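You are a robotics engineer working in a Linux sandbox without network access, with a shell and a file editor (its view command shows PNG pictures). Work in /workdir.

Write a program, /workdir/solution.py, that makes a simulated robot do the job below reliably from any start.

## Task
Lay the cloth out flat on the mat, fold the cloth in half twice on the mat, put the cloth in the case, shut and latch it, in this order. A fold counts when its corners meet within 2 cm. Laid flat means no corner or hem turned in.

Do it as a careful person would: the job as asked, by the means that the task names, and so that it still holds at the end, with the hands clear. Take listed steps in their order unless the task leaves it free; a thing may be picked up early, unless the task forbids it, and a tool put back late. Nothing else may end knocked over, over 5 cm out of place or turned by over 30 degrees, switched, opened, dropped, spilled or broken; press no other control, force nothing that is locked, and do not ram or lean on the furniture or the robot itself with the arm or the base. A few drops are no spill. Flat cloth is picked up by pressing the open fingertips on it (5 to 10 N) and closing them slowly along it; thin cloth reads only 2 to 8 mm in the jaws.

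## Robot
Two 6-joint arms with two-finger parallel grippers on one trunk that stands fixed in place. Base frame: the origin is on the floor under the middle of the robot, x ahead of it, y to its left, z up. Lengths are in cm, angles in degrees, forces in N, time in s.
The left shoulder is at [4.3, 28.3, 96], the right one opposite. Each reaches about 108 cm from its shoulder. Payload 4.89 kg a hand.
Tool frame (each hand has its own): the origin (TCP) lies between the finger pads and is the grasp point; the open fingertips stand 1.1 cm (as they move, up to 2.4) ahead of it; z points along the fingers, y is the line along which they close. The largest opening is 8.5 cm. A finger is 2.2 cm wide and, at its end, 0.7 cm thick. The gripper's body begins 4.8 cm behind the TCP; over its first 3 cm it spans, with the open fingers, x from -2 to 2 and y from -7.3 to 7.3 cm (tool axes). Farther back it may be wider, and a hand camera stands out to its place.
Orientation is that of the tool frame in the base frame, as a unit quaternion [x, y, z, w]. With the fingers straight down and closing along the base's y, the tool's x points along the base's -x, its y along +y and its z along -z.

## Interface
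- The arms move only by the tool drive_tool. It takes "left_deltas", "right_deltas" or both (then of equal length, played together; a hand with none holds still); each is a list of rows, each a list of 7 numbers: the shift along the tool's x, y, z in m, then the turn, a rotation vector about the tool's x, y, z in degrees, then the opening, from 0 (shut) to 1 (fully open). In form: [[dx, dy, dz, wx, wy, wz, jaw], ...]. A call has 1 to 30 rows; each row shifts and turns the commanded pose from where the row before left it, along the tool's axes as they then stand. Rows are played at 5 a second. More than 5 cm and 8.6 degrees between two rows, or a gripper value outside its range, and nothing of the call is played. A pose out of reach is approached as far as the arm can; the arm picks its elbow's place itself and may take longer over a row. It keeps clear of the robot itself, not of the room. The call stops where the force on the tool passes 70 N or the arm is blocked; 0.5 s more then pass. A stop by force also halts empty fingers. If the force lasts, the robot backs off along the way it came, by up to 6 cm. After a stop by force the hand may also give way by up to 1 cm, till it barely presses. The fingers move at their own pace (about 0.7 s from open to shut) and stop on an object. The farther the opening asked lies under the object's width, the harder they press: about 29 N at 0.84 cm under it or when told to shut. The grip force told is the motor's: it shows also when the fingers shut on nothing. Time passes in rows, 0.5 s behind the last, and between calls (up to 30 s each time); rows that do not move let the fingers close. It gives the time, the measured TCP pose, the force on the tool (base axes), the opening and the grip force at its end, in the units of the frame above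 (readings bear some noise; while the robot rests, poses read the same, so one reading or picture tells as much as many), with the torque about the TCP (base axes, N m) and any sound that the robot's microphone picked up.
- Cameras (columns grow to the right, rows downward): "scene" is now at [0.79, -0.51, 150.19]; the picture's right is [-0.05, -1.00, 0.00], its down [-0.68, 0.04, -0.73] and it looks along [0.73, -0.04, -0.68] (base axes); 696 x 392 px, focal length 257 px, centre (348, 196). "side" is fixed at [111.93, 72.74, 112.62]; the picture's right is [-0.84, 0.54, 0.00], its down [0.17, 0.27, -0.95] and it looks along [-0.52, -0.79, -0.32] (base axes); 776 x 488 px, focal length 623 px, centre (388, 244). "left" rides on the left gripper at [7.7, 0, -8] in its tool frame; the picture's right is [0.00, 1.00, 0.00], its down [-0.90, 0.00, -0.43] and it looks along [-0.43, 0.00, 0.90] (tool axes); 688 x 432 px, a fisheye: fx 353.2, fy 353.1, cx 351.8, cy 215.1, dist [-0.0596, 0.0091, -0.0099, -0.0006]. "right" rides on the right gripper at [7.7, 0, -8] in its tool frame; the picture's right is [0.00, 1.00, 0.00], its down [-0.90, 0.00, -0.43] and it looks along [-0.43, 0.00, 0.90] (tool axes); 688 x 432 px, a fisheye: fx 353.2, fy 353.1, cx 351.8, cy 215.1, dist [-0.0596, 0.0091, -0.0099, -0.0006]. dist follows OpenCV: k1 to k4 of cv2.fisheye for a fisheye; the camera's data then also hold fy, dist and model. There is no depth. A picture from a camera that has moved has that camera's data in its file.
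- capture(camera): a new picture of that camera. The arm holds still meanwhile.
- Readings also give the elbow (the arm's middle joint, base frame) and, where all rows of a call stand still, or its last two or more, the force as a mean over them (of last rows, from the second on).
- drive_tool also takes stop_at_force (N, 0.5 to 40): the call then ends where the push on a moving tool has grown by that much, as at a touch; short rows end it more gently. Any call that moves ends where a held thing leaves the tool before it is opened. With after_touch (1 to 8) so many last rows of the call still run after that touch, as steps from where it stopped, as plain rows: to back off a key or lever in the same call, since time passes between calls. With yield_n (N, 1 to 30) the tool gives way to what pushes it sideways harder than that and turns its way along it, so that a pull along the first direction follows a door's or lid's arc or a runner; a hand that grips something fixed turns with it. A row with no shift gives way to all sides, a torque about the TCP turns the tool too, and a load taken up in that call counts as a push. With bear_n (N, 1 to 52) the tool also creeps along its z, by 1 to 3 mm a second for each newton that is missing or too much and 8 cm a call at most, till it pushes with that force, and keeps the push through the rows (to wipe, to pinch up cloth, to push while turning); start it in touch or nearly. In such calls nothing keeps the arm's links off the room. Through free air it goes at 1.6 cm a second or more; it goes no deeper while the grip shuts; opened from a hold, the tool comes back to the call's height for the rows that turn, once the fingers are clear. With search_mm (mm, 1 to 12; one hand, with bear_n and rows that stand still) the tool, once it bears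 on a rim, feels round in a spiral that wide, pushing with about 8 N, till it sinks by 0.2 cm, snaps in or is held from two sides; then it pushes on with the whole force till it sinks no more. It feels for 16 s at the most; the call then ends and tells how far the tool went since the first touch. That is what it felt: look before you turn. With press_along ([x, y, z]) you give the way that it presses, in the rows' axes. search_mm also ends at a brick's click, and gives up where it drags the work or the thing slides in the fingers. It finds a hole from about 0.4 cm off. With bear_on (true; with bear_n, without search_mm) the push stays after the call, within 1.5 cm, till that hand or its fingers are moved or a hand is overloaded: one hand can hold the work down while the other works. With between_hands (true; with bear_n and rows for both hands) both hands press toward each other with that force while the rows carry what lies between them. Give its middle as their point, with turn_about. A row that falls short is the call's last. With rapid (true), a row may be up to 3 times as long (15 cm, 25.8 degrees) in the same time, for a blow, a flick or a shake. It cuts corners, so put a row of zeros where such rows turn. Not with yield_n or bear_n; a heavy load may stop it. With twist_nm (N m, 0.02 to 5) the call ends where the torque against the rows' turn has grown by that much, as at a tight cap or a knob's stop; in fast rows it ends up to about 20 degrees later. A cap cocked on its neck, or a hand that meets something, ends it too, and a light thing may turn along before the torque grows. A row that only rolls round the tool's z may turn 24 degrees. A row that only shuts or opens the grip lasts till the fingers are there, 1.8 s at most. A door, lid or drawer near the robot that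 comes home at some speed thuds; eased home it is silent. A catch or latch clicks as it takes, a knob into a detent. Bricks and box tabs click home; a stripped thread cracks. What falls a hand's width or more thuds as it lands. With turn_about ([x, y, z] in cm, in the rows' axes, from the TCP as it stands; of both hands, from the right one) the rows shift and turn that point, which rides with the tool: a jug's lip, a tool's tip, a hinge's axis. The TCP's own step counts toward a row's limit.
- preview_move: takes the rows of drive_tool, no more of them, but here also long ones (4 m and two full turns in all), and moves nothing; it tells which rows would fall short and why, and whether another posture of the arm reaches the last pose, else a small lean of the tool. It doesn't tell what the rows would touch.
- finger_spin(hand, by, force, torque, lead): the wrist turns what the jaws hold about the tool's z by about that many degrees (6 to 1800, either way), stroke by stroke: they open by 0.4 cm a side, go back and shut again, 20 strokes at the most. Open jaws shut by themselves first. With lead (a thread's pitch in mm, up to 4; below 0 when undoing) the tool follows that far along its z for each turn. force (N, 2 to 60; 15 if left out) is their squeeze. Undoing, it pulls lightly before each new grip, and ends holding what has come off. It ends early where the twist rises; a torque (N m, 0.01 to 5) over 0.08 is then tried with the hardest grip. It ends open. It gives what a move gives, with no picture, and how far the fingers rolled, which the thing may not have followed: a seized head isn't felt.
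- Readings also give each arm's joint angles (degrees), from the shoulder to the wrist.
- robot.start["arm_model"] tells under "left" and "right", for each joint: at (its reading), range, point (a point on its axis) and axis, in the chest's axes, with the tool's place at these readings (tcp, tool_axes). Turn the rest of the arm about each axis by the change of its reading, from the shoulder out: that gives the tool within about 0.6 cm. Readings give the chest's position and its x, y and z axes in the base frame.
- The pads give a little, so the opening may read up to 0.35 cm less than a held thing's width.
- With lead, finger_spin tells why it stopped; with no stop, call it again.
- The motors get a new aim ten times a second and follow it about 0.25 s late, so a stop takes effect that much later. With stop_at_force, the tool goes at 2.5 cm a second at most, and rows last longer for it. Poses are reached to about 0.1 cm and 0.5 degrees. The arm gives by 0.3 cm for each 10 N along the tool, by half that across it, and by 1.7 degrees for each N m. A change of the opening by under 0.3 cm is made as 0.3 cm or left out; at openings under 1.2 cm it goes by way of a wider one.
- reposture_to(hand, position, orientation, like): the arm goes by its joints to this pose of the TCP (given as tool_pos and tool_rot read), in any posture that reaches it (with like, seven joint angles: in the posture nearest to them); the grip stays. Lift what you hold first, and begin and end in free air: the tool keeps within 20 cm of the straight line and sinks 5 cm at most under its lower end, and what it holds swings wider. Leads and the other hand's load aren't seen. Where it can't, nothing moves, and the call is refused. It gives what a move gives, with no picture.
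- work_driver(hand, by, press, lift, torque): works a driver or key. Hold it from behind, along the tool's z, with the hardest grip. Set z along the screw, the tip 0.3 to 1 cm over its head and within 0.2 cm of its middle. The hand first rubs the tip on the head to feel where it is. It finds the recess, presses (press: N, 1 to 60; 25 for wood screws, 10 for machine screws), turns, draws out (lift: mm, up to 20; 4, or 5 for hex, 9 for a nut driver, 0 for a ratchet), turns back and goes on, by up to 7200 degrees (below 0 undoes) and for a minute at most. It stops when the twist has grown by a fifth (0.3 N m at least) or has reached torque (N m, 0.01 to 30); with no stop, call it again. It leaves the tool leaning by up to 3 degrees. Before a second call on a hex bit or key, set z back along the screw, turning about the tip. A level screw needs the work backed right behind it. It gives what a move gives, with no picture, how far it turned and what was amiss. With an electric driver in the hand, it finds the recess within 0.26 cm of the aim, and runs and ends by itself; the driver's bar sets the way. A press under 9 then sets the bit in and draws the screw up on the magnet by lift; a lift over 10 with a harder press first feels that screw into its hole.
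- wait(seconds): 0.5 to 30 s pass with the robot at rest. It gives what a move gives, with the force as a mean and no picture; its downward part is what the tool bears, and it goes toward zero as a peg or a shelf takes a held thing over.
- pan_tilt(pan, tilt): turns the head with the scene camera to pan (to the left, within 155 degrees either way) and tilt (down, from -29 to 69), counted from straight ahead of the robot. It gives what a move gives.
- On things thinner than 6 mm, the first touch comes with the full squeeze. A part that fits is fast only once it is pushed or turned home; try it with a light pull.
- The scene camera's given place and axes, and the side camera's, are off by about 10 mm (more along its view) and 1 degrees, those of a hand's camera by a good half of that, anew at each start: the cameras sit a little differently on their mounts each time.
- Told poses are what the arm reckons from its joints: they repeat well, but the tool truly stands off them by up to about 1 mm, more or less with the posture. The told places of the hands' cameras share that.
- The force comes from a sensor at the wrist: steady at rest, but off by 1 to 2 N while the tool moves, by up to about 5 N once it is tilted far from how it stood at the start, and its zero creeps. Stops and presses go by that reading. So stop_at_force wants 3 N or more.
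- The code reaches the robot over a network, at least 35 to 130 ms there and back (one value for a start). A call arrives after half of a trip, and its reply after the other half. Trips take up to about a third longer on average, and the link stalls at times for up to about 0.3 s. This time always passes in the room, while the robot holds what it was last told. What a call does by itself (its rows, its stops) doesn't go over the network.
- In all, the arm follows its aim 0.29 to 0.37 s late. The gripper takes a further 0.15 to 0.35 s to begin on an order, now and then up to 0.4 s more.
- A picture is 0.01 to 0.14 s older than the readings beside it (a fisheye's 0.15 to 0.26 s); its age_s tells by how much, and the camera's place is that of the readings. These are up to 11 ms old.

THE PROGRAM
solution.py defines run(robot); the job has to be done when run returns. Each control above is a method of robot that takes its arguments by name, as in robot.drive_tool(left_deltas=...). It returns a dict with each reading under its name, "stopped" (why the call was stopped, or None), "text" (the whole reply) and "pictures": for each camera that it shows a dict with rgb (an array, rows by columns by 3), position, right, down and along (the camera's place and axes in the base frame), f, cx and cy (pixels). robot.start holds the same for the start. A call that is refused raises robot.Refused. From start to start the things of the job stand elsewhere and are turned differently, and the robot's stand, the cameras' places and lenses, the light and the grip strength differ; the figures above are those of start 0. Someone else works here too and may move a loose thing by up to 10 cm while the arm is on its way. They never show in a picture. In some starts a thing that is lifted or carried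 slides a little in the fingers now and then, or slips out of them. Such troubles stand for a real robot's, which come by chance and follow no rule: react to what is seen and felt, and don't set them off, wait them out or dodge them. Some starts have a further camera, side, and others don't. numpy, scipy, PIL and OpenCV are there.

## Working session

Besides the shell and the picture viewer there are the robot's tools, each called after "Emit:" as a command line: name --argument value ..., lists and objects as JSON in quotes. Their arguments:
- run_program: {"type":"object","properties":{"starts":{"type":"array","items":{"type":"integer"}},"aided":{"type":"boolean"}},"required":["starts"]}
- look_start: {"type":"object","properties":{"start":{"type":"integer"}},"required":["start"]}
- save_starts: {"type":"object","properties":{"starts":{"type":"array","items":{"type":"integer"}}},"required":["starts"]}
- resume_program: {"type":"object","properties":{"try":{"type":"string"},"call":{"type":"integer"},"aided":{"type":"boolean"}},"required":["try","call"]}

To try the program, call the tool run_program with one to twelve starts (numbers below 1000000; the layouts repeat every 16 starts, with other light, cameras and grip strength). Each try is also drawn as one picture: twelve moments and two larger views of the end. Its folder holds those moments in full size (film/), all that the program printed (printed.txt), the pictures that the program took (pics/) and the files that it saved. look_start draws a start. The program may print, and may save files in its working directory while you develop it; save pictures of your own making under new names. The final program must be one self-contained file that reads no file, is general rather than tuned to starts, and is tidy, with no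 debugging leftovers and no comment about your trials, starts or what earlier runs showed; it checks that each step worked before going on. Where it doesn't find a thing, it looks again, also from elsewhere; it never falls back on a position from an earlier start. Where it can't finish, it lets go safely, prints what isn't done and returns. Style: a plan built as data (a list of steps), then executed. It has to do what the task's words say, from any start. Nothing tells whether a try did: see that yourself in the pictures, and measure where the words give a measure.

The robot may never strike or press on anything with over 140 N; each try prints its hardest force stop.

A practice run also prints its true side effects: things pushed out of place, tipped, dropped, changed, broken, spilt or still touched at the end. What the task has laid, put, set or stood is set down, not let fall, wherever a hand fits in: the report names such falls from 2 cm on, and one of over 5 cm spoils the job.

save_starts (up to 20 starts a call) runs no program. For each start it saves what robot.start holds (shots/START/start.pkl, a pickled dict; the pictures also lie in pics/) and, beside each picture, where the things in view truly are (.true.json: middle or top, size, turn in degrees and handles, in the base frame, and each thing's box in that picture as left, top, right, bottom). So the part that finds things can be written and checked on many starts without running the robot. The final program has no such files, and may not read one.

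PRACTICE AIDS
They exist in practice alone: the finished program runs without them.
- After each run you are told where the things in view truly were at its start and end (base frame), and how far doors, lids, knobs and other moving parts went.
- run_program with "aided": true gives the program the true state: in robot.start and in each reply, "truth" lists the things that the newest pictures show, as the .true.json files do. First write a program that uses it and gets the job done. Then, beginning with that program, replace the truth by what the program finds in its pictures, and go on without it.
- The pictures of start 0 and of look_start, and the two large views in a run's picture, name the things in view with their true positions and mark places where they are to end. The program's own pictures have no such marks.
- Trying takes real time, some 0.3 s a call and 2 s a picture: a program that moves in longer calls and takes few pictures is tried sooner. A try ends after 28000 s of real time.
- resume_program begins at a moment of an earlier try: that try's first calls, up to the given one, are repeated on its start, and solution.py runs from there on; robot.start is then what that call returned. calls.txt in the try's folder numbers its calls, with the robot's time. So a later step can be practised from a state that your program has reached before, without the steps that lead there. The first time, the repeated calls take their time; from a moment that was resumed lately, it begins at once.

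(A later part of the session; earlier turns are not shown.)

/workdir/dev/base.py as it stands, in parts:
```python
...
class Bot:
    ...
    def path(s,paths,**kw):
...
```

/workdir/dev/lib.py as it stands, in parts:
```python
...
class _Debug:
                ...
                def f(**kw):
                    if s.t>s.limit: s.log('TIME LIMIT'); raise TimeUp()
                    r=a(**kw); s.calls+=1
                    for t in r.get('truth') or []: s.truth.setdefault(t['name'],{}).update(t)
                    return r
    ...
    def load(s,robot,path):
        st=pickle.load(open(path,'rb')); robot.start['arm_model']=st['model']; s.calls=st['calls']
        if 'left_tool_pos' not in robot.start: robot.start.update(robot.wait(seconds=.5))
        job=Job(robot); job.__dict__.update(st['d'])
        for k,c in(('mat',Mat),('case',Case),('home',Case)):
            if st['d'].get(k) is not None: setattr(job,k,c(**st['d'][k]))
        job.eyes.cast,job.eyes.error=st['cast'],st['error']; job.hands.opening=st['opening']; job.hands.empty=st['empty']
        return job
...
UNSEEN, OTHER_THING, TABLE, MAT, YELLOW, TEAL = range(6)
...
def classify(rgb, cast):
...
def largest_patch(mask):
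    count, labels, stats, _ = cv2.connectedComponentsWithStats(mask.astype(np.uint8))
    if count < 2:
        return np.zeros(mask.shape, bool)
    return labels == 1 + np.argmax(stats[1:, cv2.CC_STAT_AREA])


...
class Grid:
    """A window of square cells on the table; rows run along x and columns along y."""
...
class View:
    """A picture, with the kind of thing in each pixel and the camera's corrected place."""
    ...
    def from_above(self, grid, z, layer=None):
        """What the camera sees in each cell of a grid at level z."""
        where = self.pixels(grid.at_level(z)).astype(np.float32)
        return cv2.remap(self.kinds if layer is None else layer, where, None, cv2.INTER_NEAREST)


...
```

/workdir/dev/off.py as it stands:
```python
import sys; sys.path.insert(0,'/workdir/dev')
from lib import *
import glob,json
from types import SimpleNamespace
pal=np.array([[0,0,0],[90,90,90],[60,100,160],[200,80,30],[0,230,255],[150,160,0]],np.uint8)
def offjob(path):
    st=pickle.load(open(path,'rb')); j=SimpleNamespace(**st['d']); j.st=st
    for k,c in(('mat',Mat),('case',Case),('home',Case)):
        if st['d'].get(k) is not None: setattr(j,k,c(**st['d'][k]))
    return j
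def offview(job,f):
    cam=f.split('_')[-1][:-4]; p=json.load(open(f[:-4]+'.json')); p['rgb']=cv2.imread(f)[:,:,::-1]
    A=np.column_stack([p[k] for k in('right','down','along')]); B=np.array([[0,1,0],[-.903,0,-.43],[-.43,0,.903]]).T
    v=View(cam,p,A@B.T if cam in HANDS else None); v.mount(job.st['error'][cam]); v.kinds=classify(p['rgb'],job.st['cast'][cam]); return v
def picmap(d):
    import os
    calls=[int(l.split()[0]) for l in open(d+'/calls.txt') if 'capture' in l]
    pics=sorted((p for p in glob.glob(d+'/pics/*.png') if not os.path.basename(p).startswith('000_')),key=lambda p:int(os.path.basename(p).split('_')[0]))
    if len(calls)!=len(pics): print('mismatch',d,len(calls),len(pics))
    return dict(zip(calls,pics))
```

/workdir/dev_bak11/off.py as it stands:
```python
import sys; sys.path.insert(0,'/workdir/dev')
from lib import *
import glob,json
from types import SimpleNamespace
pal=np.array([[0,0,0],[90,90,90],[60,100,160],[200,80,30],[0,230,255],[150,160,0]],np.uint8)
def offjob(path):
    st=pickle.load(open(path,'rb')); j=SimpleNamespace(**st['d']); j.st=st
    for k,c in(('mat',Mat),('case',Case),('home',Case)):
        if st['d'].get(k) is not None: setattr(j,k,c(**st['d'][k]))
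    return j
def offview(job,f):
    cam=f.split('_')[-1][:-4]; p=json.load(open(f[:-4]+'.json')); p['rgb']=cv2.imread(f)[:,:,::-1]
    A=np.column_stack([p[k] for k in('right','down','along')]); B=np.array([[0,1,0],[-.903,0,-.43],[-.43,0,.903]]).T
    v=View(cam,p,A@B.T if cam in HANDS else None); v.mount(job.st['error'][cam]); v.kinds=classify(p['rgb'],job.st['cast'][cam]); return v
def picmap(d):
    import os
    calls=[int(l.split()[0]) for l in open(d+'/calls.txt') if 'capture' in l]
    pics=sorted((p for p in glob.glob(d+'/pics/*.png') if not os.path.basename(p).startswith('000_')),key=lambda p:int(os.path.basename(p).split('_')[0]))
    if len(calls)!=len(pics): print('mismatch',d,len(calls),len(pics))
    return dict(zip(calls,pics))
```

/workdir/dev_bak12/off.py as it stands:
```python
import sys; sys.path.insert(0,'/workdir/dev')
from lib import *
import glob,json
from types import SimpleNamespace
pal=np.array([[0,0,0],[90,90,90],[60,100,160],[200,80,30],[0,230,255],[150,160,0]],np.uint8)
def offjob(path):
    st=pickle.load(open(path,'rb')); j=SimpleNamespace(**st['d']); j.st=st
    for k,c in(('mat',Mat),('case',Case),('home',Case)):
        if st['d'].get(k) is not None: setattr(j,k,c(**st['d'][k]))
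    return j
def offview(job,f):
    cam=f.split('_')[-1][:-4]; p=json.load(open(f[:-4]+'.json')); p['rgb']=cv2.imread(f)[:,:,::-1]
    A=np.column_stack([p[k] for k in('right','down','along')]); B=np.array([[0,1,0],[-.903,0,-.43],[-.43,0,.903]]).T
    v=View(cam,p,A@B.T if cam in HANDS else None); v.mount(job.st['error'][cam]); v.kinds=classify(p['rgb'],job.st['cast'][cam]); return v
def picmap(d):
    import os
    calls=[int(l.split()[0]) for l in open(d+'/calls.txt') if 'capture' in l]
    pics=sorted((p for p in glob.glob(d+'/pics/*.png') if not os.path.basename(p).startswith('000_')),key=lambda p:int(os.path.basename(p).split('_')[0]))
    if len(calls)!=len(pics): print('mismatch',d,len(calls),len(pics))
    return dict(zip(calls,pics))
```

View /tmp/m.png

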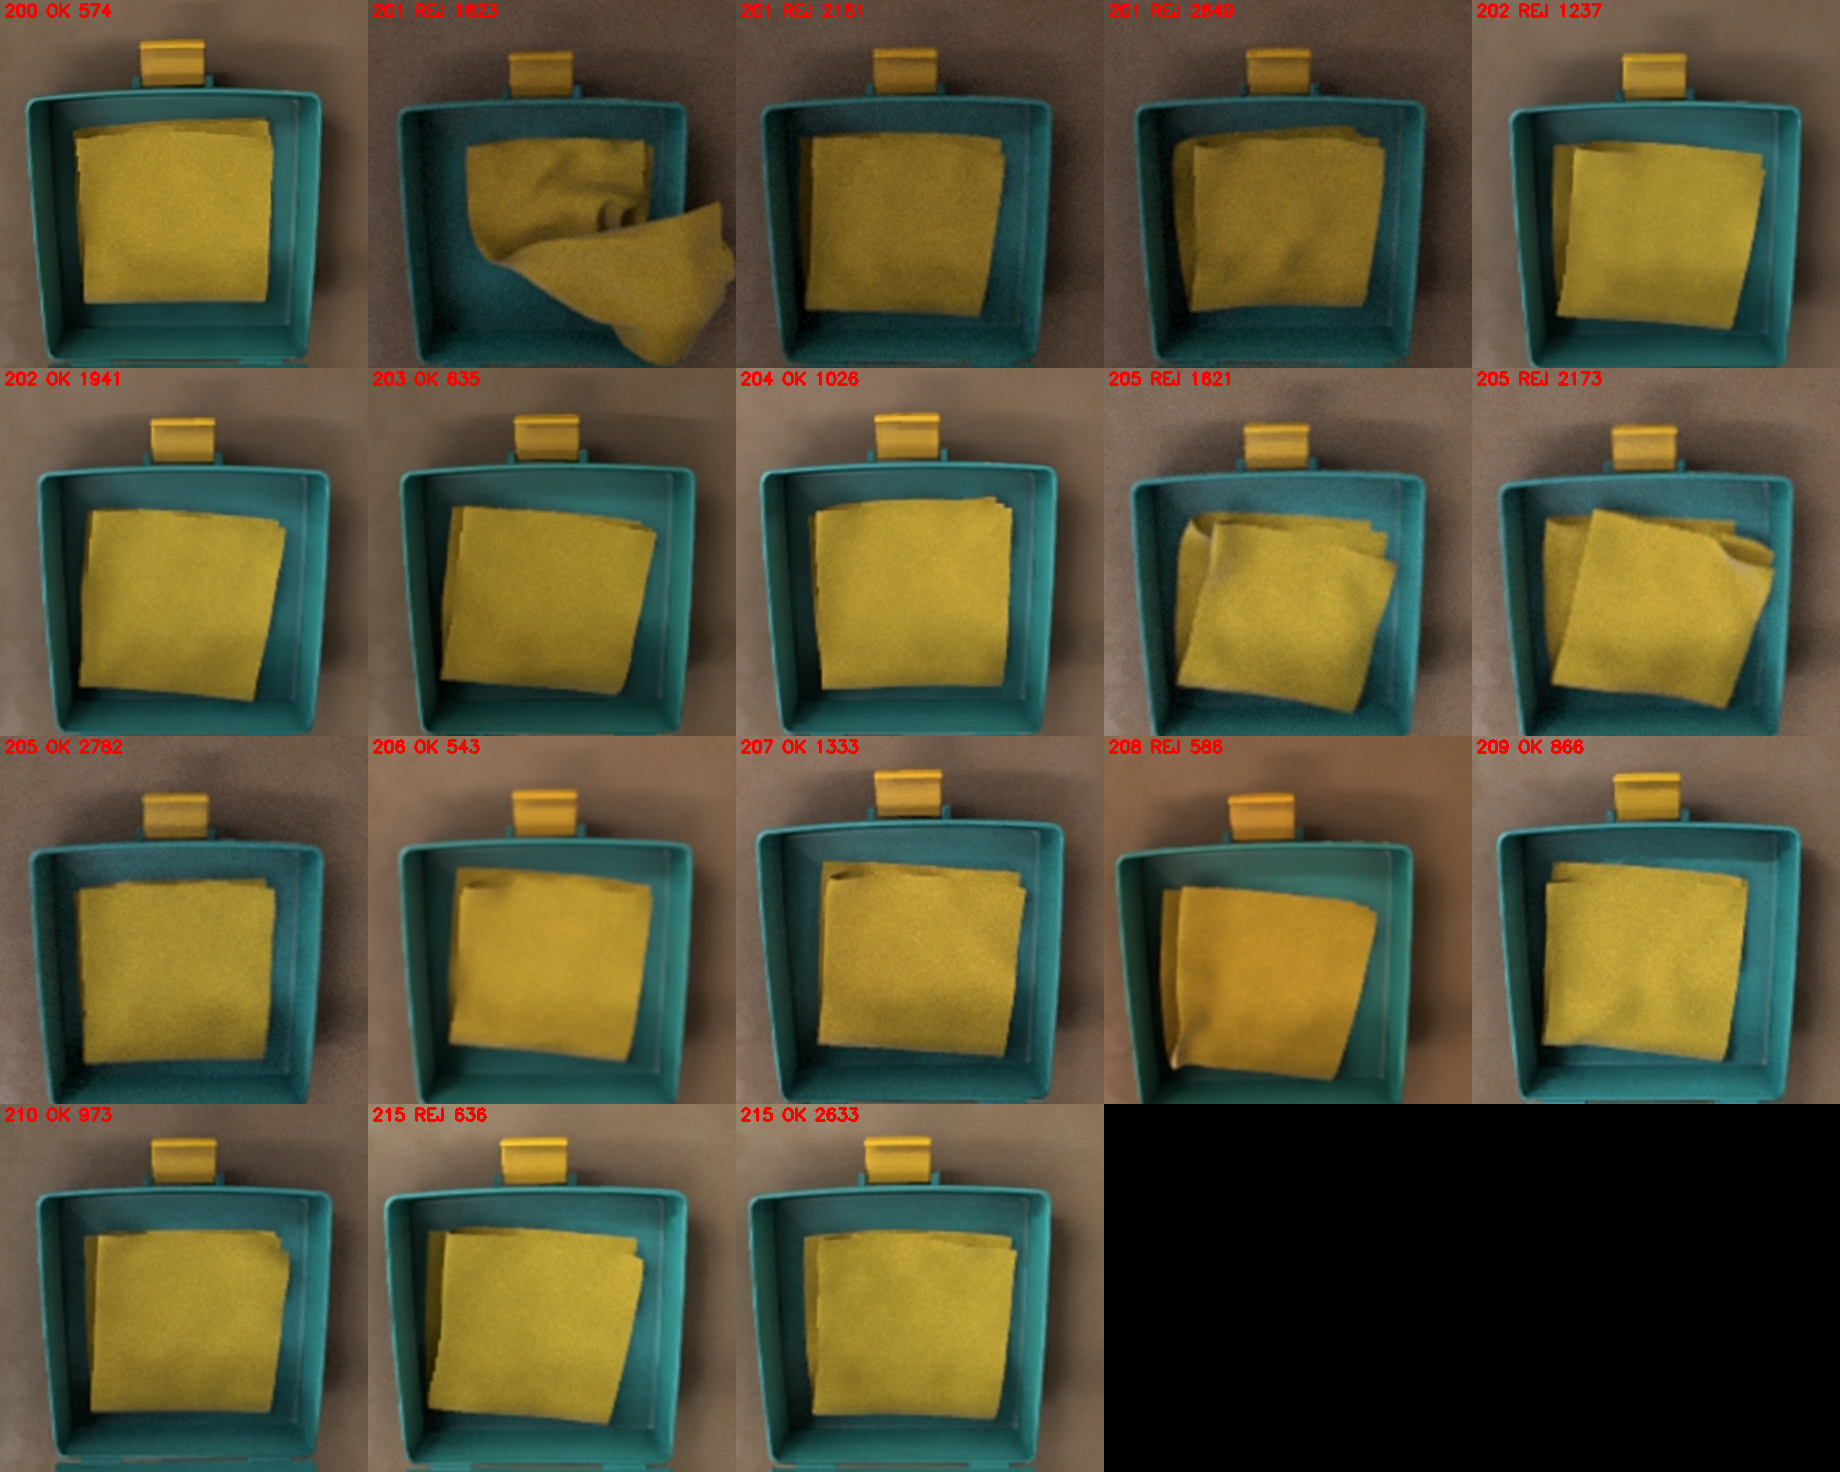

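```bash
cd /workdir; cat > /tmp/st3.py <<'EOF'
import sys,re,glob,os,json
sys.path.insert(0,'/workdir/dev')
from off import picmap
import glob
d='/workdir/runs/108_start208'
pm=picmap(d)
T={}
for l in open(d+'/calls.txt'):
    m=re.match(r'\s*(\d+)\s+.*?([\d.]+) s',l)
    if m: T[int(m[1])]=float(m[2])
for c,p in pm.items():
    if 440<T[c]<600: print(c,T[c],os.path.basename(p),[round(x,1) for x in json.load(open(p[:-4]+'.json'))['position']])
EOF
python3 /tmp/st3.py; cat dev/p6_grips.py
```

```text
205 441.7 241_left.png [45.5, 29.7, 81.5]
206 441.8 242_right.png [45.2, -0.0, 81.7]
216 467.0 253_left.png [77.8, 11.0, 91.7]
217 467.1 254_right.png [77.4, -18.9, 91.7]
223 480.8 261_left.png [62.3, 8.5, 120.5]
224 480.9 262_right.png [62.3, -17.5, 120.7]
228 491.1 266_right.png [81.6, -3.3, 89.1]
231 496.9 269_right.png [60.5, -28.8, 128.2]
234 500.7 273_right.png [59.9, -58.2, 128.2]
237 507.7 276_right.png [75.5, -4.0, 94.1]
244 529.8 284_right.png [66.8, 10.9, 85.3]
247 533.7 287_right.png [62.3, 14.3, 85.3]
254 546.7 294_right.png [43.2, 7.4, 82.8]
262 566.3 303_right.png [88.3, -37.8, 107.6]
269 581.5 310_right.png [76.1, -36.1, 114.7]
272 586.5 313_right.png [66.8, -45.1, 114.7]
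276 591.3 318_scene.png [0.9, 0.0, 150.3]
279 595.3 321_right.png [66.3, -61.3, 120.7]
282 598.4 324_right.png [64.3, -49.3, 120.7]
# ---------------------------------------------------------------- taking hold of the cloth

PINCH_WIDTH = 4.3              # the jaws' opening at the start of a pinch
FIRM_HOLD = 0.14               # the least that the jaws read on a pinch that will hold
HEM_INSET = 2.2                # from a corner to the middle of the finger that takes its hem
OVERHANG = 2.55                # how far a hem is drawn over the table's edge
BRINK_GAP = 0.5                # how far the fingertips stay off that edge


class Grip:
    """A pinch of the lying cloth: the fingertips press on it and meet at a point, closing along a way."""

    def __init__(self, job, hand, point, way, width=PINCH_WIDTH, facing=None):
        self.point, self.width, self.z = point, width, job.mat.z
        arm = job.hands.arm[hand]
        facing = -60 * SIDE[hand] if facing is None else facing
        options = []
        for yaw in wrap(bearing(way) + np.array([90, -90])):
            leant = arm.within_reach(pose(point, self.z - tip_retreat(width), yaw), heading(yaw))
            if np.linalg.norm(leant[4:]) < 35 and arm.can_roll(leant):
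                options.append((abs(yaw - facing), yaw, leant[4:]))
        _, self.yaw, self.lean = min(options, key=lambda option: option[0], default=(None, None, None))

    def stance(self, opening):
        """The hand's pose while the jaws are so far open."""
        return pose(self.point, self.z - tip_retreat(opening), self.yaw, self.lean)


def look_closely(job, grips, size=20):
    """Bring the hands over their grips; give the silhouette that each one sees there."""
    above = {hand: shifted(grip.stance(grip.width), z=10) for hand, grip in grips.items()}
    openings = dict.fromkeys(grips, 7.0)
    if all(distance(job.hands.pose(hand)[:2], above[hand][:2]) < 6 for hand in grips):
        job.hands.go(above, openings=openings)
    else:
        job.travel(above, openings)
    views = dict(zip(grips, job.eyes.look(*grips)))
    return {hand: Shape(job, [views[hand]], Grid(grips[hand].point, size, 0.1)) for hand in grips}


def close_grips(job, grips):
    """Press the fingertips down and close them slowly; tell whether all hands hold the cloth."""
    hands = job.hands
    first = {hand: grip.stance(grip.width) for hand, grip in grips.items()}
    hands.go({hand: [shifted(step, z=3.5), shifted(step, z=0.7)] for hand, step in first.items()},
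             openings={hand: grip.width for hand, grip in grips.items()})
    press = {"bear_n": 10, "bear_on": True}
    hands.play({hand: [hands.pose(hand)] * 8 for hand in grips}, **press)
    DBG.log("  landed", [(np.round(hands.pose(k)[2] - first[k][2], 2), hands.reading[k + "_ft_torque"]) for k in grips])  #DBG
    shares = np.maximum(np.linspace(0.9, -0.3, 13), 0)
    tracks = {}
    for hand, grip in grips.items():
        sunk = hands.pose(hand)[2] - first[hand][2]
        sway = 0.06 * heading(grip.yaw)    # a row that stood still would wait for the jaws
        tracks[hand] = [shifted(grip.stance(share * grip.width), *(row % 2 * sway), z=sunk)
                        for row, share in enumerate(shares)]
    hands.play(tracks, {hand: shares * grip.width for hand, grip in grips.items()}, **press)
    hands.trace({hand: [shifted(hands.pose(hand), z=1.5)] for hand in grips}, 6)
    DBG.log("GRIP", [(k, 0, g.width, np.round(g.point, 1), hands.width(k), hands.holds(k)) for k, g in grips.items()])  #DBG
    return all(hands.thickness(hand) > 0.1 for hand in grips)


def put_back(job, grips):
    """Undo grips: open the fingers the way they closed, and lift them off."""
    shares = np.linspace(0, 1, 7)
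    for hand, grip in grips.items():
        job.hands.go({hand: shifted(grip.stance(0), z=0.4)}, 8)
        job.hands.play({hand: [shifted(grip.stance(share * grip.width), z=0.3) for share in shares]},
                       {hand: shares * grip.width}, bear_n=8)
        job.hands.go({hand: shifted(job.hands.pose(hand), z=5)})


def pinch_at(job, hand, tip, inward, turn=0):
    """A pinch at a tip, across it or (turned by 45 degrees) along one of its sides; None if out of reach."""
    point = tip + 3.3 * heading(bearing(inward) - 0.42 * turn)
    grips = (Grip(job, hand, point, heading(bearing(inward) + 90 + turn + twist))
             for twist in (0, 25, -25, 50, -50))
    return next((grip for grip in grips if grip.yaw is not None), None)


def take_tip(job, hand, shape, tip, thickest=0.3):
    """Pinch up a jutting tip; try another way after a miss, a slight hold or one that is too thick."""
    hands = job.hands
    inward = shape.inward(tip)
    for turn, limit in zip((45, 0, -45, 45), (thickest, thickest, np.inf, np.inf)):
        grip = pinch_at(job, hand, tip, inward, turn)
        if grip:
            close = look_closely(job, {hand: grip})[hand]
            DBG.top("close", close.grid, job.mat.z, close.views, [tip] + close.tips(), [])  #DBG
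            seen = close.tip_near(tip, 3.0)
            tip = close.edge_near(tip, inward) if seen is None else seen
            grip = pinch_at(job, hand, tip, inward, turn)
        if not grip:
            continue
        DBG.log("TURN", turn)  #DBG
        close_grips(job, {hand: grip})
        if FIRM_HOLD < hands.thickness(hand) < limit:
            return
        put_back(job, {hand: grip})
    raise Trouble("the fingers did not get hold of the cloth")


def slide_cloth(job, starts, goals):
    """Press both hands' shut fingers on the cloth, slide it over the table and lift them off."""
    hands = job.hands

    def stances(points, height):
        line = points["left"] - points["right"]
        return {hand: hem_pose(job, hand, point, height, 0, np.linalg.norm(line) + 4, -across(unit(line)))
                for hand, point in points.items()}

    job.travel(stances(starts, 4), dict.fromkeys(HANDS, 0))
    hands.trace({hand: [step] for hand, step in stances(starts, 1.1).items()}, 10)
    hands.play({hand: [hands.pose(hand)] * 12 for hand in HANDS}, bear_n=7, bear_on=True)
    hands.trace({hand: [at_height(step, hands.pose(hand)[2])] for hand, step in stances(goals, 0).items()},
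                6, bear_n=7, bear_on=True)
    hands.go({hand: shifted(hands.pose(hand), z=5) for hand in HANDS})


def hem_pose(job, hand, point, height, lean, span, inward=None, opening=0.0):
    """One of two hands on a hem; the closer they are, the more they slant apart."""
    inward = heading(job.mat.yaw) if inward is None else inward
    return edge_pose(np.append(point, job.mat.z + height), inward, -SIDE[hand] * across(inward), lean,
                     np.interp(span, (9, 21), (16, 0)), opening)


def at_brink(job, places, *stations):
    """Routes of the hands before the table's edge, each at its y, through stations (gap, height, opening)."""
    span = np.ptp(list(places.values())) or np.inf
    return {hand: [hem_pose(job, hand, job.mat.place(job.brink - gap, y), height, 65, span, opening=opening)
                   for gap, height, opening in stations] for hand, y in places.items()}


def view_overhang(job, places, insets):
    """Look at a hem that droops over the table's edge; give the y and the overhang so far in from each end."""
    mat, ahead = job.mat, heading(job.mat.yaw)
    job.hands.go({hand: [at_height(job.hands.pose(hand), mat.z + 6), *route]
                  for hand, route in at_brink(job, places, (7, 2, 5)).items()}, 14, dict.fromkeys(places, 5.0))
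    seen, overhangs = {}, {}
    for hand, view in zip(places, job.eyes.look(*places)):
        point, outward, inset = mat.place(job.brink, places[hand]), SIDE[hand] * across(ahead), insets[hand]
        close = Shape(job, [view], DrapedGrid(job, point, (16, 12 + 2 * inset), 0.1), mat.z - 0.1)
        DBG.top("brink", close.grid, mat.z - 0.1, [view], [point])  #DBG
        hem = close.edge_near(point + ahead, ahead, 7.0)
        end = close.edge_near(hem + 1.3 * ahead + inset * outward, -outward)
        x, seen[hand] = mat.local(close.edge_near(end - inset * outward - 1.3 * ahead, ahead))
        overhangs[hand] = job.brink - x
    DBG.cloth("at brink"); DBG.log("places", *[np.round(list(d.values()), 2) for d in (places, seen, overhangs)], "brink", mat.place(job.brink, 0))  #DBG
    return seen, overhangs


def grip_overhang(job, places, least=0.1, height=0.1, depth=4.0):
    """Brush the drooping hem up with the lower fingers and take it by its faces; tell whether that worked."""
    hands = job.hands
    wide = dict.fromkeys(places, 6.8)
    hands.go(at_brink(job, places, (4, -depth, 6.8), (0.35, -depth, 6.8)), 12, wide)
    hands.go(at_brink(job, places, (0.35, -2.4, 6.8), (1.1, -0.8, 6.8), (BRINK_GAP, height - 0.3, 6.8)), 4)
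    DBG.photo(job, list(places)[-1]); DBG.cloth("brushed")  #DBG
    openings = 6.8 * np.maximum(np.linspace(1, -0.25, 9), 0)
    hands.play(at_brink(job, places, *[(BRINK_GAP, height, opening) for opening in openings[:-1]]),
               dict.fromkeys(places, openings[1:]))
    DBG.log("FACE", [round(hands.thickness(h), 2) for h in places], [hands.pose(h)[:3] for h in places]); DBG.cloth("face")  #DBG
    if all(least < hands.thickness(hand) < 0.55 for hand in places):
        hands.go(at_brink(job, places, (0, 2.5, 0)), 8)
        return True
    hands.go(at_brink(job, places, (BRINK_GAP, -0.6, 6.8), (2, -2.5, 6.8), (6, -2.5, 6.8)), 6, wide)
    return False


def take_hem(job, shape, ends, inset=HEM_INSET):
    """Slide the cloth till a hem droops over the table's edge, and take it by its faces, which leaves no crease."""
    mat, along = job.mat, unit(ends[0] - ends[1])
    inward = -across(along)
    starts = {hand: shape.edge_near(end - SIDE[hand] * inset * along, inward) + (OVERHANG + 1.1) * inward
              for hand, end in zip(HANDS, ends)}
    line = middle_line(job) + np.clip(mat.local(np.mean(ends, axis=0))[1] - middle_line(job), -4, 4)
    places = {hand: line + SIDE[hand] * (distance(*starts.values()) + 0.3) / 2 for hand in HANDS}
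    slide_cloth(job, starts, {hand: mat.place(job.brink + 0.9, y) for hand, y in places.items()})
    for attempt in range(5):
        places, overhangs = view_overhang(job, places, dict.fromkeys(HANDS, inset))
        lacks = {hand: 0.75 * (OVERHANG - overhang) for hand, overhang in overhangs.items()}
        if all(-0.36 - 0.5 * attempt < lack < 0.36 + 0.1 * attempt for lack in lacks.values()):
            if grip_overhang(job, places, depth=max(4.0, max(overhangs.values()) + 1.3)):
                return
            inset += 0.6
        else:
            slide_cloth(job, *({hand: mat.place(job.brink + 1.2 + max(way * lacks[hand], 0), y)
                                for hand, y in places.items()} for way in (1, -1)))
    raise Trouble("the fingers did not get hold of the hem")


def carry(job, routes, speed=15.0):
    """Move the cloth, and make sure that it is still held."""
    job.hands.go(routes, speed)
    if not all(map(job.hands.holds, routes)):
        raise Trouble("the cloth slipped out of the fingers")


def let_go(job, *hands):
    job.hands.set_opening(dict.fromkeys(hands, 3.0))
    job.hands.go({hand: shifted(job.hands.pose(hand), z=7) for hand in hands}, 10)


def slip_off(job, way, *hands):
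    """Open the leaning hands a little and draw them off the laid edge, along a way."""
    job.hands.set_opening(dict.fromkeys(hands, 1.6))
    now = {hand: job.hands.pose(hand) for hand in hands}
    job.hands.go({hand: [shifted(step, *(4 * way), z=0.5), shifted(step, *(5 * way), z=5)]
                  for hand, step in now.items()}, 7)


def iron(job, edges, length):
    """Pin the cloth behind each edge with one fingertip, and stroke the edge flat with the other."""
    hands = job.hands
    starts = {}
    for hand, (edge, inward) in edges.items():
        yaw = wrap(bearing(inward) + 90 + 30 * SIDE[hand], 180) - 30 * SIDE[hand]
        starts[hand] = hands.arm[hand].within_reach(pose(edge + length * inward, job.mat.z, yaw), heading(yaw))
    job.travel({hand: shifted(start, z=4) for hand, start in starts.items()}, dict.fromkeys(edges, 0))
    hands.go({hand: shifted(start, z=0.7) for hand, start in starts.items()}, 10)
    hands.play({hand: [hands.pose(hand)] * 6 for hand in edges}, bear_n=7)
    openings = np.minimum(np.arange(1, 9) / 7, 1) * (length - 0.3)
    hands.play({hand: [shifted(hands.pose(hand), *(-opening / 2 * inward), z=-tip_retreat(opening))
                       for opening in openings] for hand, (_, inward) in edges.items()},
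               dict.fromkeys(edges, openings), bear_n=7)
    hands.go({hand: shifted(hands.pose(hand), z=5) for hand in edges})


def abreast(job, stations, span):
    """Routes for both hands side by side, through stations (x, y, height, lean) over the mat."""
    return {hand: [job.hands.arm[hand].within_reach(
        hem_pose(job, hand, job.mat.place(x, y + SIDE[hand] * span / 2), height, lean, span), heading(job.mat.yaw))
        for x, y, height, lean in stations] for hand in HANDS}


def hang_abreast(job, station, span):
    """Lift the cloth by both hands and swing them side by side to a station."""
    now = {hand: job.hands.pose(hand) for hand in HANDS}
    goal = {hand: route[0] for hand, route in abreast(job, [station], span).items()}
    line = (now["left"] - now["right"])[:2]
    routes = {hand: [] for hand in HANDS}
    for share in np.linspace(0, 1, 6)[1:]:
        steps = {hand: now[hand] + share * (goal[hand] - now[hand]) for hand in HANDS}
        middle = (steps["left"] + steps["right"])[:2] / 2
        half = heading(bearing(line) + share * wrap(job.mat.yaw + 90 - bearing(line))) / 2
        half *= (1 - share) * np.linalg.norm(line) + share * span
        for hand, step in steps.items():
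            z = now[hand][2] + min(2 * share, 1) * (goal[hand][2] - now[hand][2])
            routes[hand].append(pose(middle + SIDE[hand] * half, z, step[3], step[4:]))
    carry(job, routes, 14)


def pull_taut(job, longest):
    """Move the hands apart till the cloth between them is taut; give their span."""
    hands = job.hands
    pull = np.append(across(heading(job.mat.yaw)), np.zeros(4)) * (longest - hand_span(job)) / 2
    hands.touch({hand: hands.pose(hand) + SIDE[hand] * pull for hand in HANDS}, 3.0, 1.3)
    DBG.log("STRETCHED", round(hand_span(job), 1), hands.width("left"), hands.width("right")); DBG.photo(job)  #DBG
    return hand_span(job) - 0.4


def combing(job, drop):
    """Stations (x, height) that lower a hanging hem before the table's edge and draw it over, which combs it out."""
    return [(job.brink + x, height) for x, height in
            ((-5.5, drop + 1.5), (-5, drop - 5.5), (0.45 * drop, 0.45 * drop), (0.92 * drop, 0.22 * drop))]


def middle_line(job):
    """The y in the mat's axes about which both hands reach well."""
    return float(np.clip(-job.mat.centre[1], -4, 12))


def hand_span(job):
    return distance(job.hands.pose("left")[:2], job.hands.pose("right")[:2])
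```

```bash
cd /workdir; cat > /tmp/st4.py <<'EOF'
import sys,re,glob,os,json,cv2,numpy as np
sys.path.insert(0,'/workdir/dev')
from off import picmap
from lib import *
def mk(f):
    cam=f.split('_')[-1][:-4]; p=json.load(open(f[:-4]+'.json')); p['rgb']=cv2.imread(f)[:,:,::-1]
    A=np.column_stack([p[k] for k in('right','down','along')]); B=np.array([[0,1,0],[-.903,0,-.43],[-.43,0,.903]]).T
    return View(cam,p,A@B.T)
EOF
sed -n 1,187p dev/p1_geometry.py | grep -n "class \|def "; sed -n 1,140p dev/p3_vision.py; grep -n "def top" -A22 dev/dbg.py
```

```text
23:class Trouble(Exception):
29:def unit(vector):
34:def heading(angle):
38:def bearing(vector):
42:def wrap(angle, period=360.0):
46:def across(vector):
51:def distance(a, b):
55:def pose(xy, z, yaw=0.0, lean=(0.0, 0.0)):
59:def shifted(hand_pose, x=0.0, y=0.0, z=0.0):
63:def at_height(hand_pose, z):
67:def tip_retreat(opening):
72:def lean_matrix(lean):
76:def tool_frame(hand_pose):
83:def pose_of(tcp, axes):
91:def edge_pose(tip, inward, along, lean, slant=0.0, opening=0.0, roll=0.0):
102:def segment_distances(points, a, b):
107:def outside_hull(points, corners):
116:class Arm:
119:    def __init__(self, hand, start):
130:    def joints(self, hand_pose):
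140:    def slack(self, hand_pose):
144:    def can_roll(self, hand_pose):
147:    def can_follow(self, route):
150:    def within_reach(self, hand_pose, way=None):
161:    def drawn_in(self, hand_pose):
168:    def clearance(self, hand_pose, points):
# ---------------------------------------------------------------- pictures

UNSEEN, OTHER_THING, TABLE, MAT, YELLOW, TEAL = range(6)


def chroma(rgb):
    """Red and blue against green as log ratios, and the brightness."""
    light = cv2.GaussianBlur(np.asarray(rgb, np.float32), (0, 0), 0.8) + 6
    ratios = np.log(light[..., ::2] / light[..., 1:2])
    return ratios, light.max(axis=2)


def colour_cast(view):
    """How a camera tints the brown table top."""
    ratios, brightness = chroma(view.picture["rgb"])
    top = Grid((92, 0), (56, 100), 1.0)
    samples = view.from_above(top, TABLE_GUESS, ratios)[view.from_above(top, TABLE_GUESS, brightness) > 35]
    samples = samples[(samples[:, 1] > -0.6) & (samples[:, 0] - samples[:, 1] > 0.1) & (samples[:, 0] > -0.1)]
    if len(samples) < 300:
        return None
    centre = np.median(samples, axis=0)
    for _ in range(3):
        gaps = np.linalg.norm(samples - centre, axis=1)
        centre = np.median(samples[gaps <= np.median(gaps)], axis=0)
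    return centre - (0.19, -0.23)


def classify(rgb, cast):
    ratios, brightness = chroma(rgb)
    red, blue = np.moveaxis(ratios - cast, 2, 0)
    kinds = np.full(red.shape, OTHER_THING, np.uint8)
    lit = brightness > 28
    kinds[lit & (red - blue > 0.18) & (red > 0.06)] = TABLE
    kinds[lit & (blue - red > 0.12) & (blue > 0.06)] = MAT
    kinds[lit & (red < -0.42) & (blue < 0.14)] = TEAL
    kinds[lit & (blue < -0.45) & (red > -0.15) & (red < 0.1 - 0.45 * blue)] = YELLOW
    if (kinds == TABLE).any():    # at a grazing angle the cloth looks pale, yet brighter than the table
        pale = (red + blue < -0.16) & (blue < -0.28) & (red > -0.05) & (kinds != YELLOW)
        kinds[thick(pale & (brightness > 1.2 * np.median(brightness[kinds == TABLE])), 1)] = YELLOW
    kinds[(kinds == TABLE) & ~thick(kinds == TABLE, 3)] = OTHER_THING    # streaks of sheen on the cloth
    return kinds


def grown(mask, cells):
    disc = cv2.getStructuringElement(cv2.MORPH_ELLIPSE, (2 * cells + 1,) * 2)
    return cv2.dilate(mask.astype(np.uint8), disc) > 0


def thick(mask, cells):
    """The mask without its thin streaks."""
    return grown(~grown(~mask, cells), cells)


def largest_patch(mask):
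    count, labels, stats, _ = cv2.connectedComponentsWithStats(mask.astype(np.uint8))
    if count < 2:
        return np.zeros(mask.shape, bool)
    return labels == 1 + np.argmax(stats[1:, cv2.CC_STAT_AREA])


def outline(mask):
    """The outer boundary of the largest patch, as (row, column) pairs."""
    contours, _ = cv2.findContours(mask.astype(np.uint8), cv2.RETR_EXTERNAL, cv2.CHAIN_APPROX_NONE)
    if not contours:
        return np.zeros((0, 2), int)
    return max(contours, key=cv2.contourArea)[:, 0, ::-1]


class Grid:
    """A window of square cells on the table; rows run along x and columns along y."""

    def __init__(self, centre, size, cell):
        self.cell = cell
        self.origin = np.asarray(centre[:2]) - np.asarray(size) / 2
        shape = np.round(np.broadcast_to(size, 2) / cell).astype(int)
        self.points = self.place(np.moveaxis(np.indices(shape), 0, 2))

    def place(self, cells):
        return self.origin + np.asarray(cells) * self.cell

    def at_level(self, z):
        return np.dstack([self.points, np.full(self.points.shape[:2], z)])


class DrapedGrid(Grid):
    """A grid that droops over the table's near edge as the cloth does."""

    RADIUS = 1.6

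    def __init__(self, job, centre, size, cell):
        super().__init__(centre, size, cell)
        over = np.maximum(job.brink - job.mat.local(self.points)[..., 0], 0)
        bend = np.minimum(over / self.RADIUS, np.pi / 2)
        back, down = over - self.RADIUS * np.sin(bend), over + self.RADIUS * (1 - np.cos(bend) - bend)
        self.droop = np.dstack([back[..., None] * heading(job.mat.yaw), -down])

    def at_level(self, z):
        return super().at_level(z) + self.droop


class View:
    """A picture, with the kind of thing in each pixel and the camera's corrected place."""

    def __init__(self, camera, picture, tool_axes=None):
        self.camera, self.picture, self.tool_axes = camera, picture, tool_axes
        self.kinds = None
        self.focal = np.array([picture["f"], picture.get("fy", picture["f"])])
        self.middle = np.array([picture["cx"], picture["cy"]])
        self.fisheye = np.array(picture["dist"]) if picture.get("model") == "fisheye" else None
        self.mount(np.zeros(6))

    def mount(self, error):
        """Correct for a hand camera's shift and turn on its mount."""
        self.position = np.array(self.picture["position"], float)
        self.axes = np.column_stack([self.picture[name] for name in ("right", "down", "along")])
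        if self.tool_axes is not None:
            self.position += self.tool_axes @ error[:3]
            self.axes = self.axes @ Rotation.from_rotvec(error[3:], degrees=True).as_matrix()

    def pixels(self, points):
        local = (points - self.position) @ self.axes
        radius = np.maximum(np.linalg.norm(local[..., :2], axis=-1), 1e-9)
        angle = np.minimum(np.arctan2(radius, local[..., 2]), 1.25)
        if self.fisheye is None:
            reach = np.tan(angle)
        else:
            reach = angle * np.polyval([*self.fisheye[::-1], 1], angle ** 2)
        return self.middle + self.focal * local[..., :2] * (reach / radius)[..., None]

    def rays(self, pixels):
        flat = (np.asarray(pixels, float) - self.middle) / self.focal
        if self.fisheye is not None:
            flat = cv2.fisheye.undistortPoints(flat[None], np.eye(3), self.fisheye)[0]
        return np.column_stack([flat, np.ones(len(flat))]) @ self.axes.T

    def shadow(self, rays, z):
        """Where rays from the camera meet the level z."""
        return self.position[:2] + rays[:, :2] * ((z - self.position[2]) / rays[:, 2])[:, None]

    def from_above(self, grid, z, layer=None):
46:    def top(s,name,grid,z,views,marks=(),lines=()):
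47-        ims=[]
48-        for v in views:
49-            im=v.from_above(grid,z,np.ascontiguousarray(v.picture['rgb'][:,:,::-1]))
50-            px=lambda p:tuple(int(round(x)) for x in ((np.asarray(p[:2])-grid.origin)/grid.cell)[::-1])
51-            for l in lines: cv2.polylines(im,[np.array([px(p) for p in l])],True,(255,255,255),1)
52-            t=s.truth.get('cloth')
53-            if t:
54-                for p in t['own_corners']: cv2.circle(im,px(p),4,(0,255,0),1)
55-            for p in marks: cv2.drawMarker(im,px(p),(0,0,255),cv2.MARKER_CROSS,9,1)
56-            ims.append(im[::-1,::-1])
57-        s.save(name,np.hstack(ims))
58-    stop_at=99; most=99; limit=1e9
59-    loop=False
60-    def next(s,i): return 3 if s.loop and i==7 else i
61-    def stop(s,i): return i>=s.stop_at
62-    def give_up(s,n): return n>=s.most
63-    def photo(s,job,cam=None):
64-        if cam: im=job.robot.capture(camera=cam)['pictures'][cam]['rgb'][60:,100:600,::-1]
65-        else:
66-            try:
67-                p=job.robot.capture(camera='side')['pictures']['side']; v=View('side',p); c=np.array(s.truth['cloth']['centre']) if 'cloth' in s.truth else np.append(job.mat.centre,80)
68-                x,y=np.clip(v.pixels(c).astype(int),(130,130),(640,355)); im=p['rgb'][y-130:y+130,x-130:x+130,::-1]
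```

```bash
cd /workdir; cat >> /tmp/st4.py <<'EOF'
def top(v,c,z,size=21,cell=0.07):
    g=Grid(c,size,cell)
    im=v.from_above(g,z,np.ascontiguousarray(v.picture['rgb'][:,:,::-1]))
    return im[::-1,::-1]
def centre(v,z,c0,size=40):
    g=Grid(c0,size,0.25); v.kinds=classify(v.picture['rgb'],np.zeros(2))
    k=v.from_above(g,z); m=largest_patch(k==YELLOW)
    return g.points[m].mean(0) if m.sum()>10 else c0
def enh(im):
    g=im[...,1].astype(np.float32)+im[...,2]
    g=cv2.GaussianBlur(g,(0,0),1.0)
    hi=np.percentile(g,97)
    return cv2.cvtColor(np.clip((g/hi-0.55)/0.5*255,0,255).astype(np.uint8),cv2.COLOR_GRAY2BGR)
rows=[]
for d in sorted(glob.glob('/workdir/runs/108_start*')):
    pm=picmap(d); T={}
    for l in open(d+'/calls.txt'):
        m=re.match(r'\s*(\d+)\s+.*?([\d.]+) s',l)
        if m: T[int(m[1])]=float(m[2])
    t0=None
    for l in open(d+'/printed.txt'):
        if 'done: fold the cloth again' in l and not l.startswith('Not'): t0=float(l.split()[0])
        if 'put the cloth in the case' in l and not l.startswith('Not'):
            t=float(l.split()[0])
            before=[c for c in pm if T[c]<=t0+0.6][-2]
            cs=[c for c in pm if t0+0.6<T[c]<=t+0.6]
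            v0=mk(pm[before]); z=v0.position[2]-44
            c=centre(v0,z,v0.position[:2]+(8,8)); cells=[top(v0,c,z+0.3)]
            low=[c_ for c_ in cs if mk(pm[c_]).position[2]<z+10]
            v=mk(pm[low[1]]); 
            cells.append(top(v,centre(v,z,v.position[:2]+(0,-7),30),z+0.3))
            v=mk(pm[low[-1]]); cells.append(top(v,v.position[:2]+(17,0),z+0.3))
            v=mk(pm[cs[-2]]); cells.append(top(v,centre(v,z,v.position[:2]+(0,-9),20),z+0.6))
            cells=[enh(x) for x in cells]
            cv2.putText(cells[0],d[-3:]+(' OK' if 'done' in l else ' REJ')+' %d'%t,(4,16),0,0.55,(0,0,255),2)
            rows.append(np.hstack(cells))
for k in range(2):
    r=rows[k*9:k*9+9]+[rows[0]*0]
    cv2.imwrite('/tmp/m%d.png'%k,np.hstack([np.vstack(r[:5]),np.vstack(r[5:10])]))
EOF
python3 /tmp/st4.py
```

```text
(no output)
```

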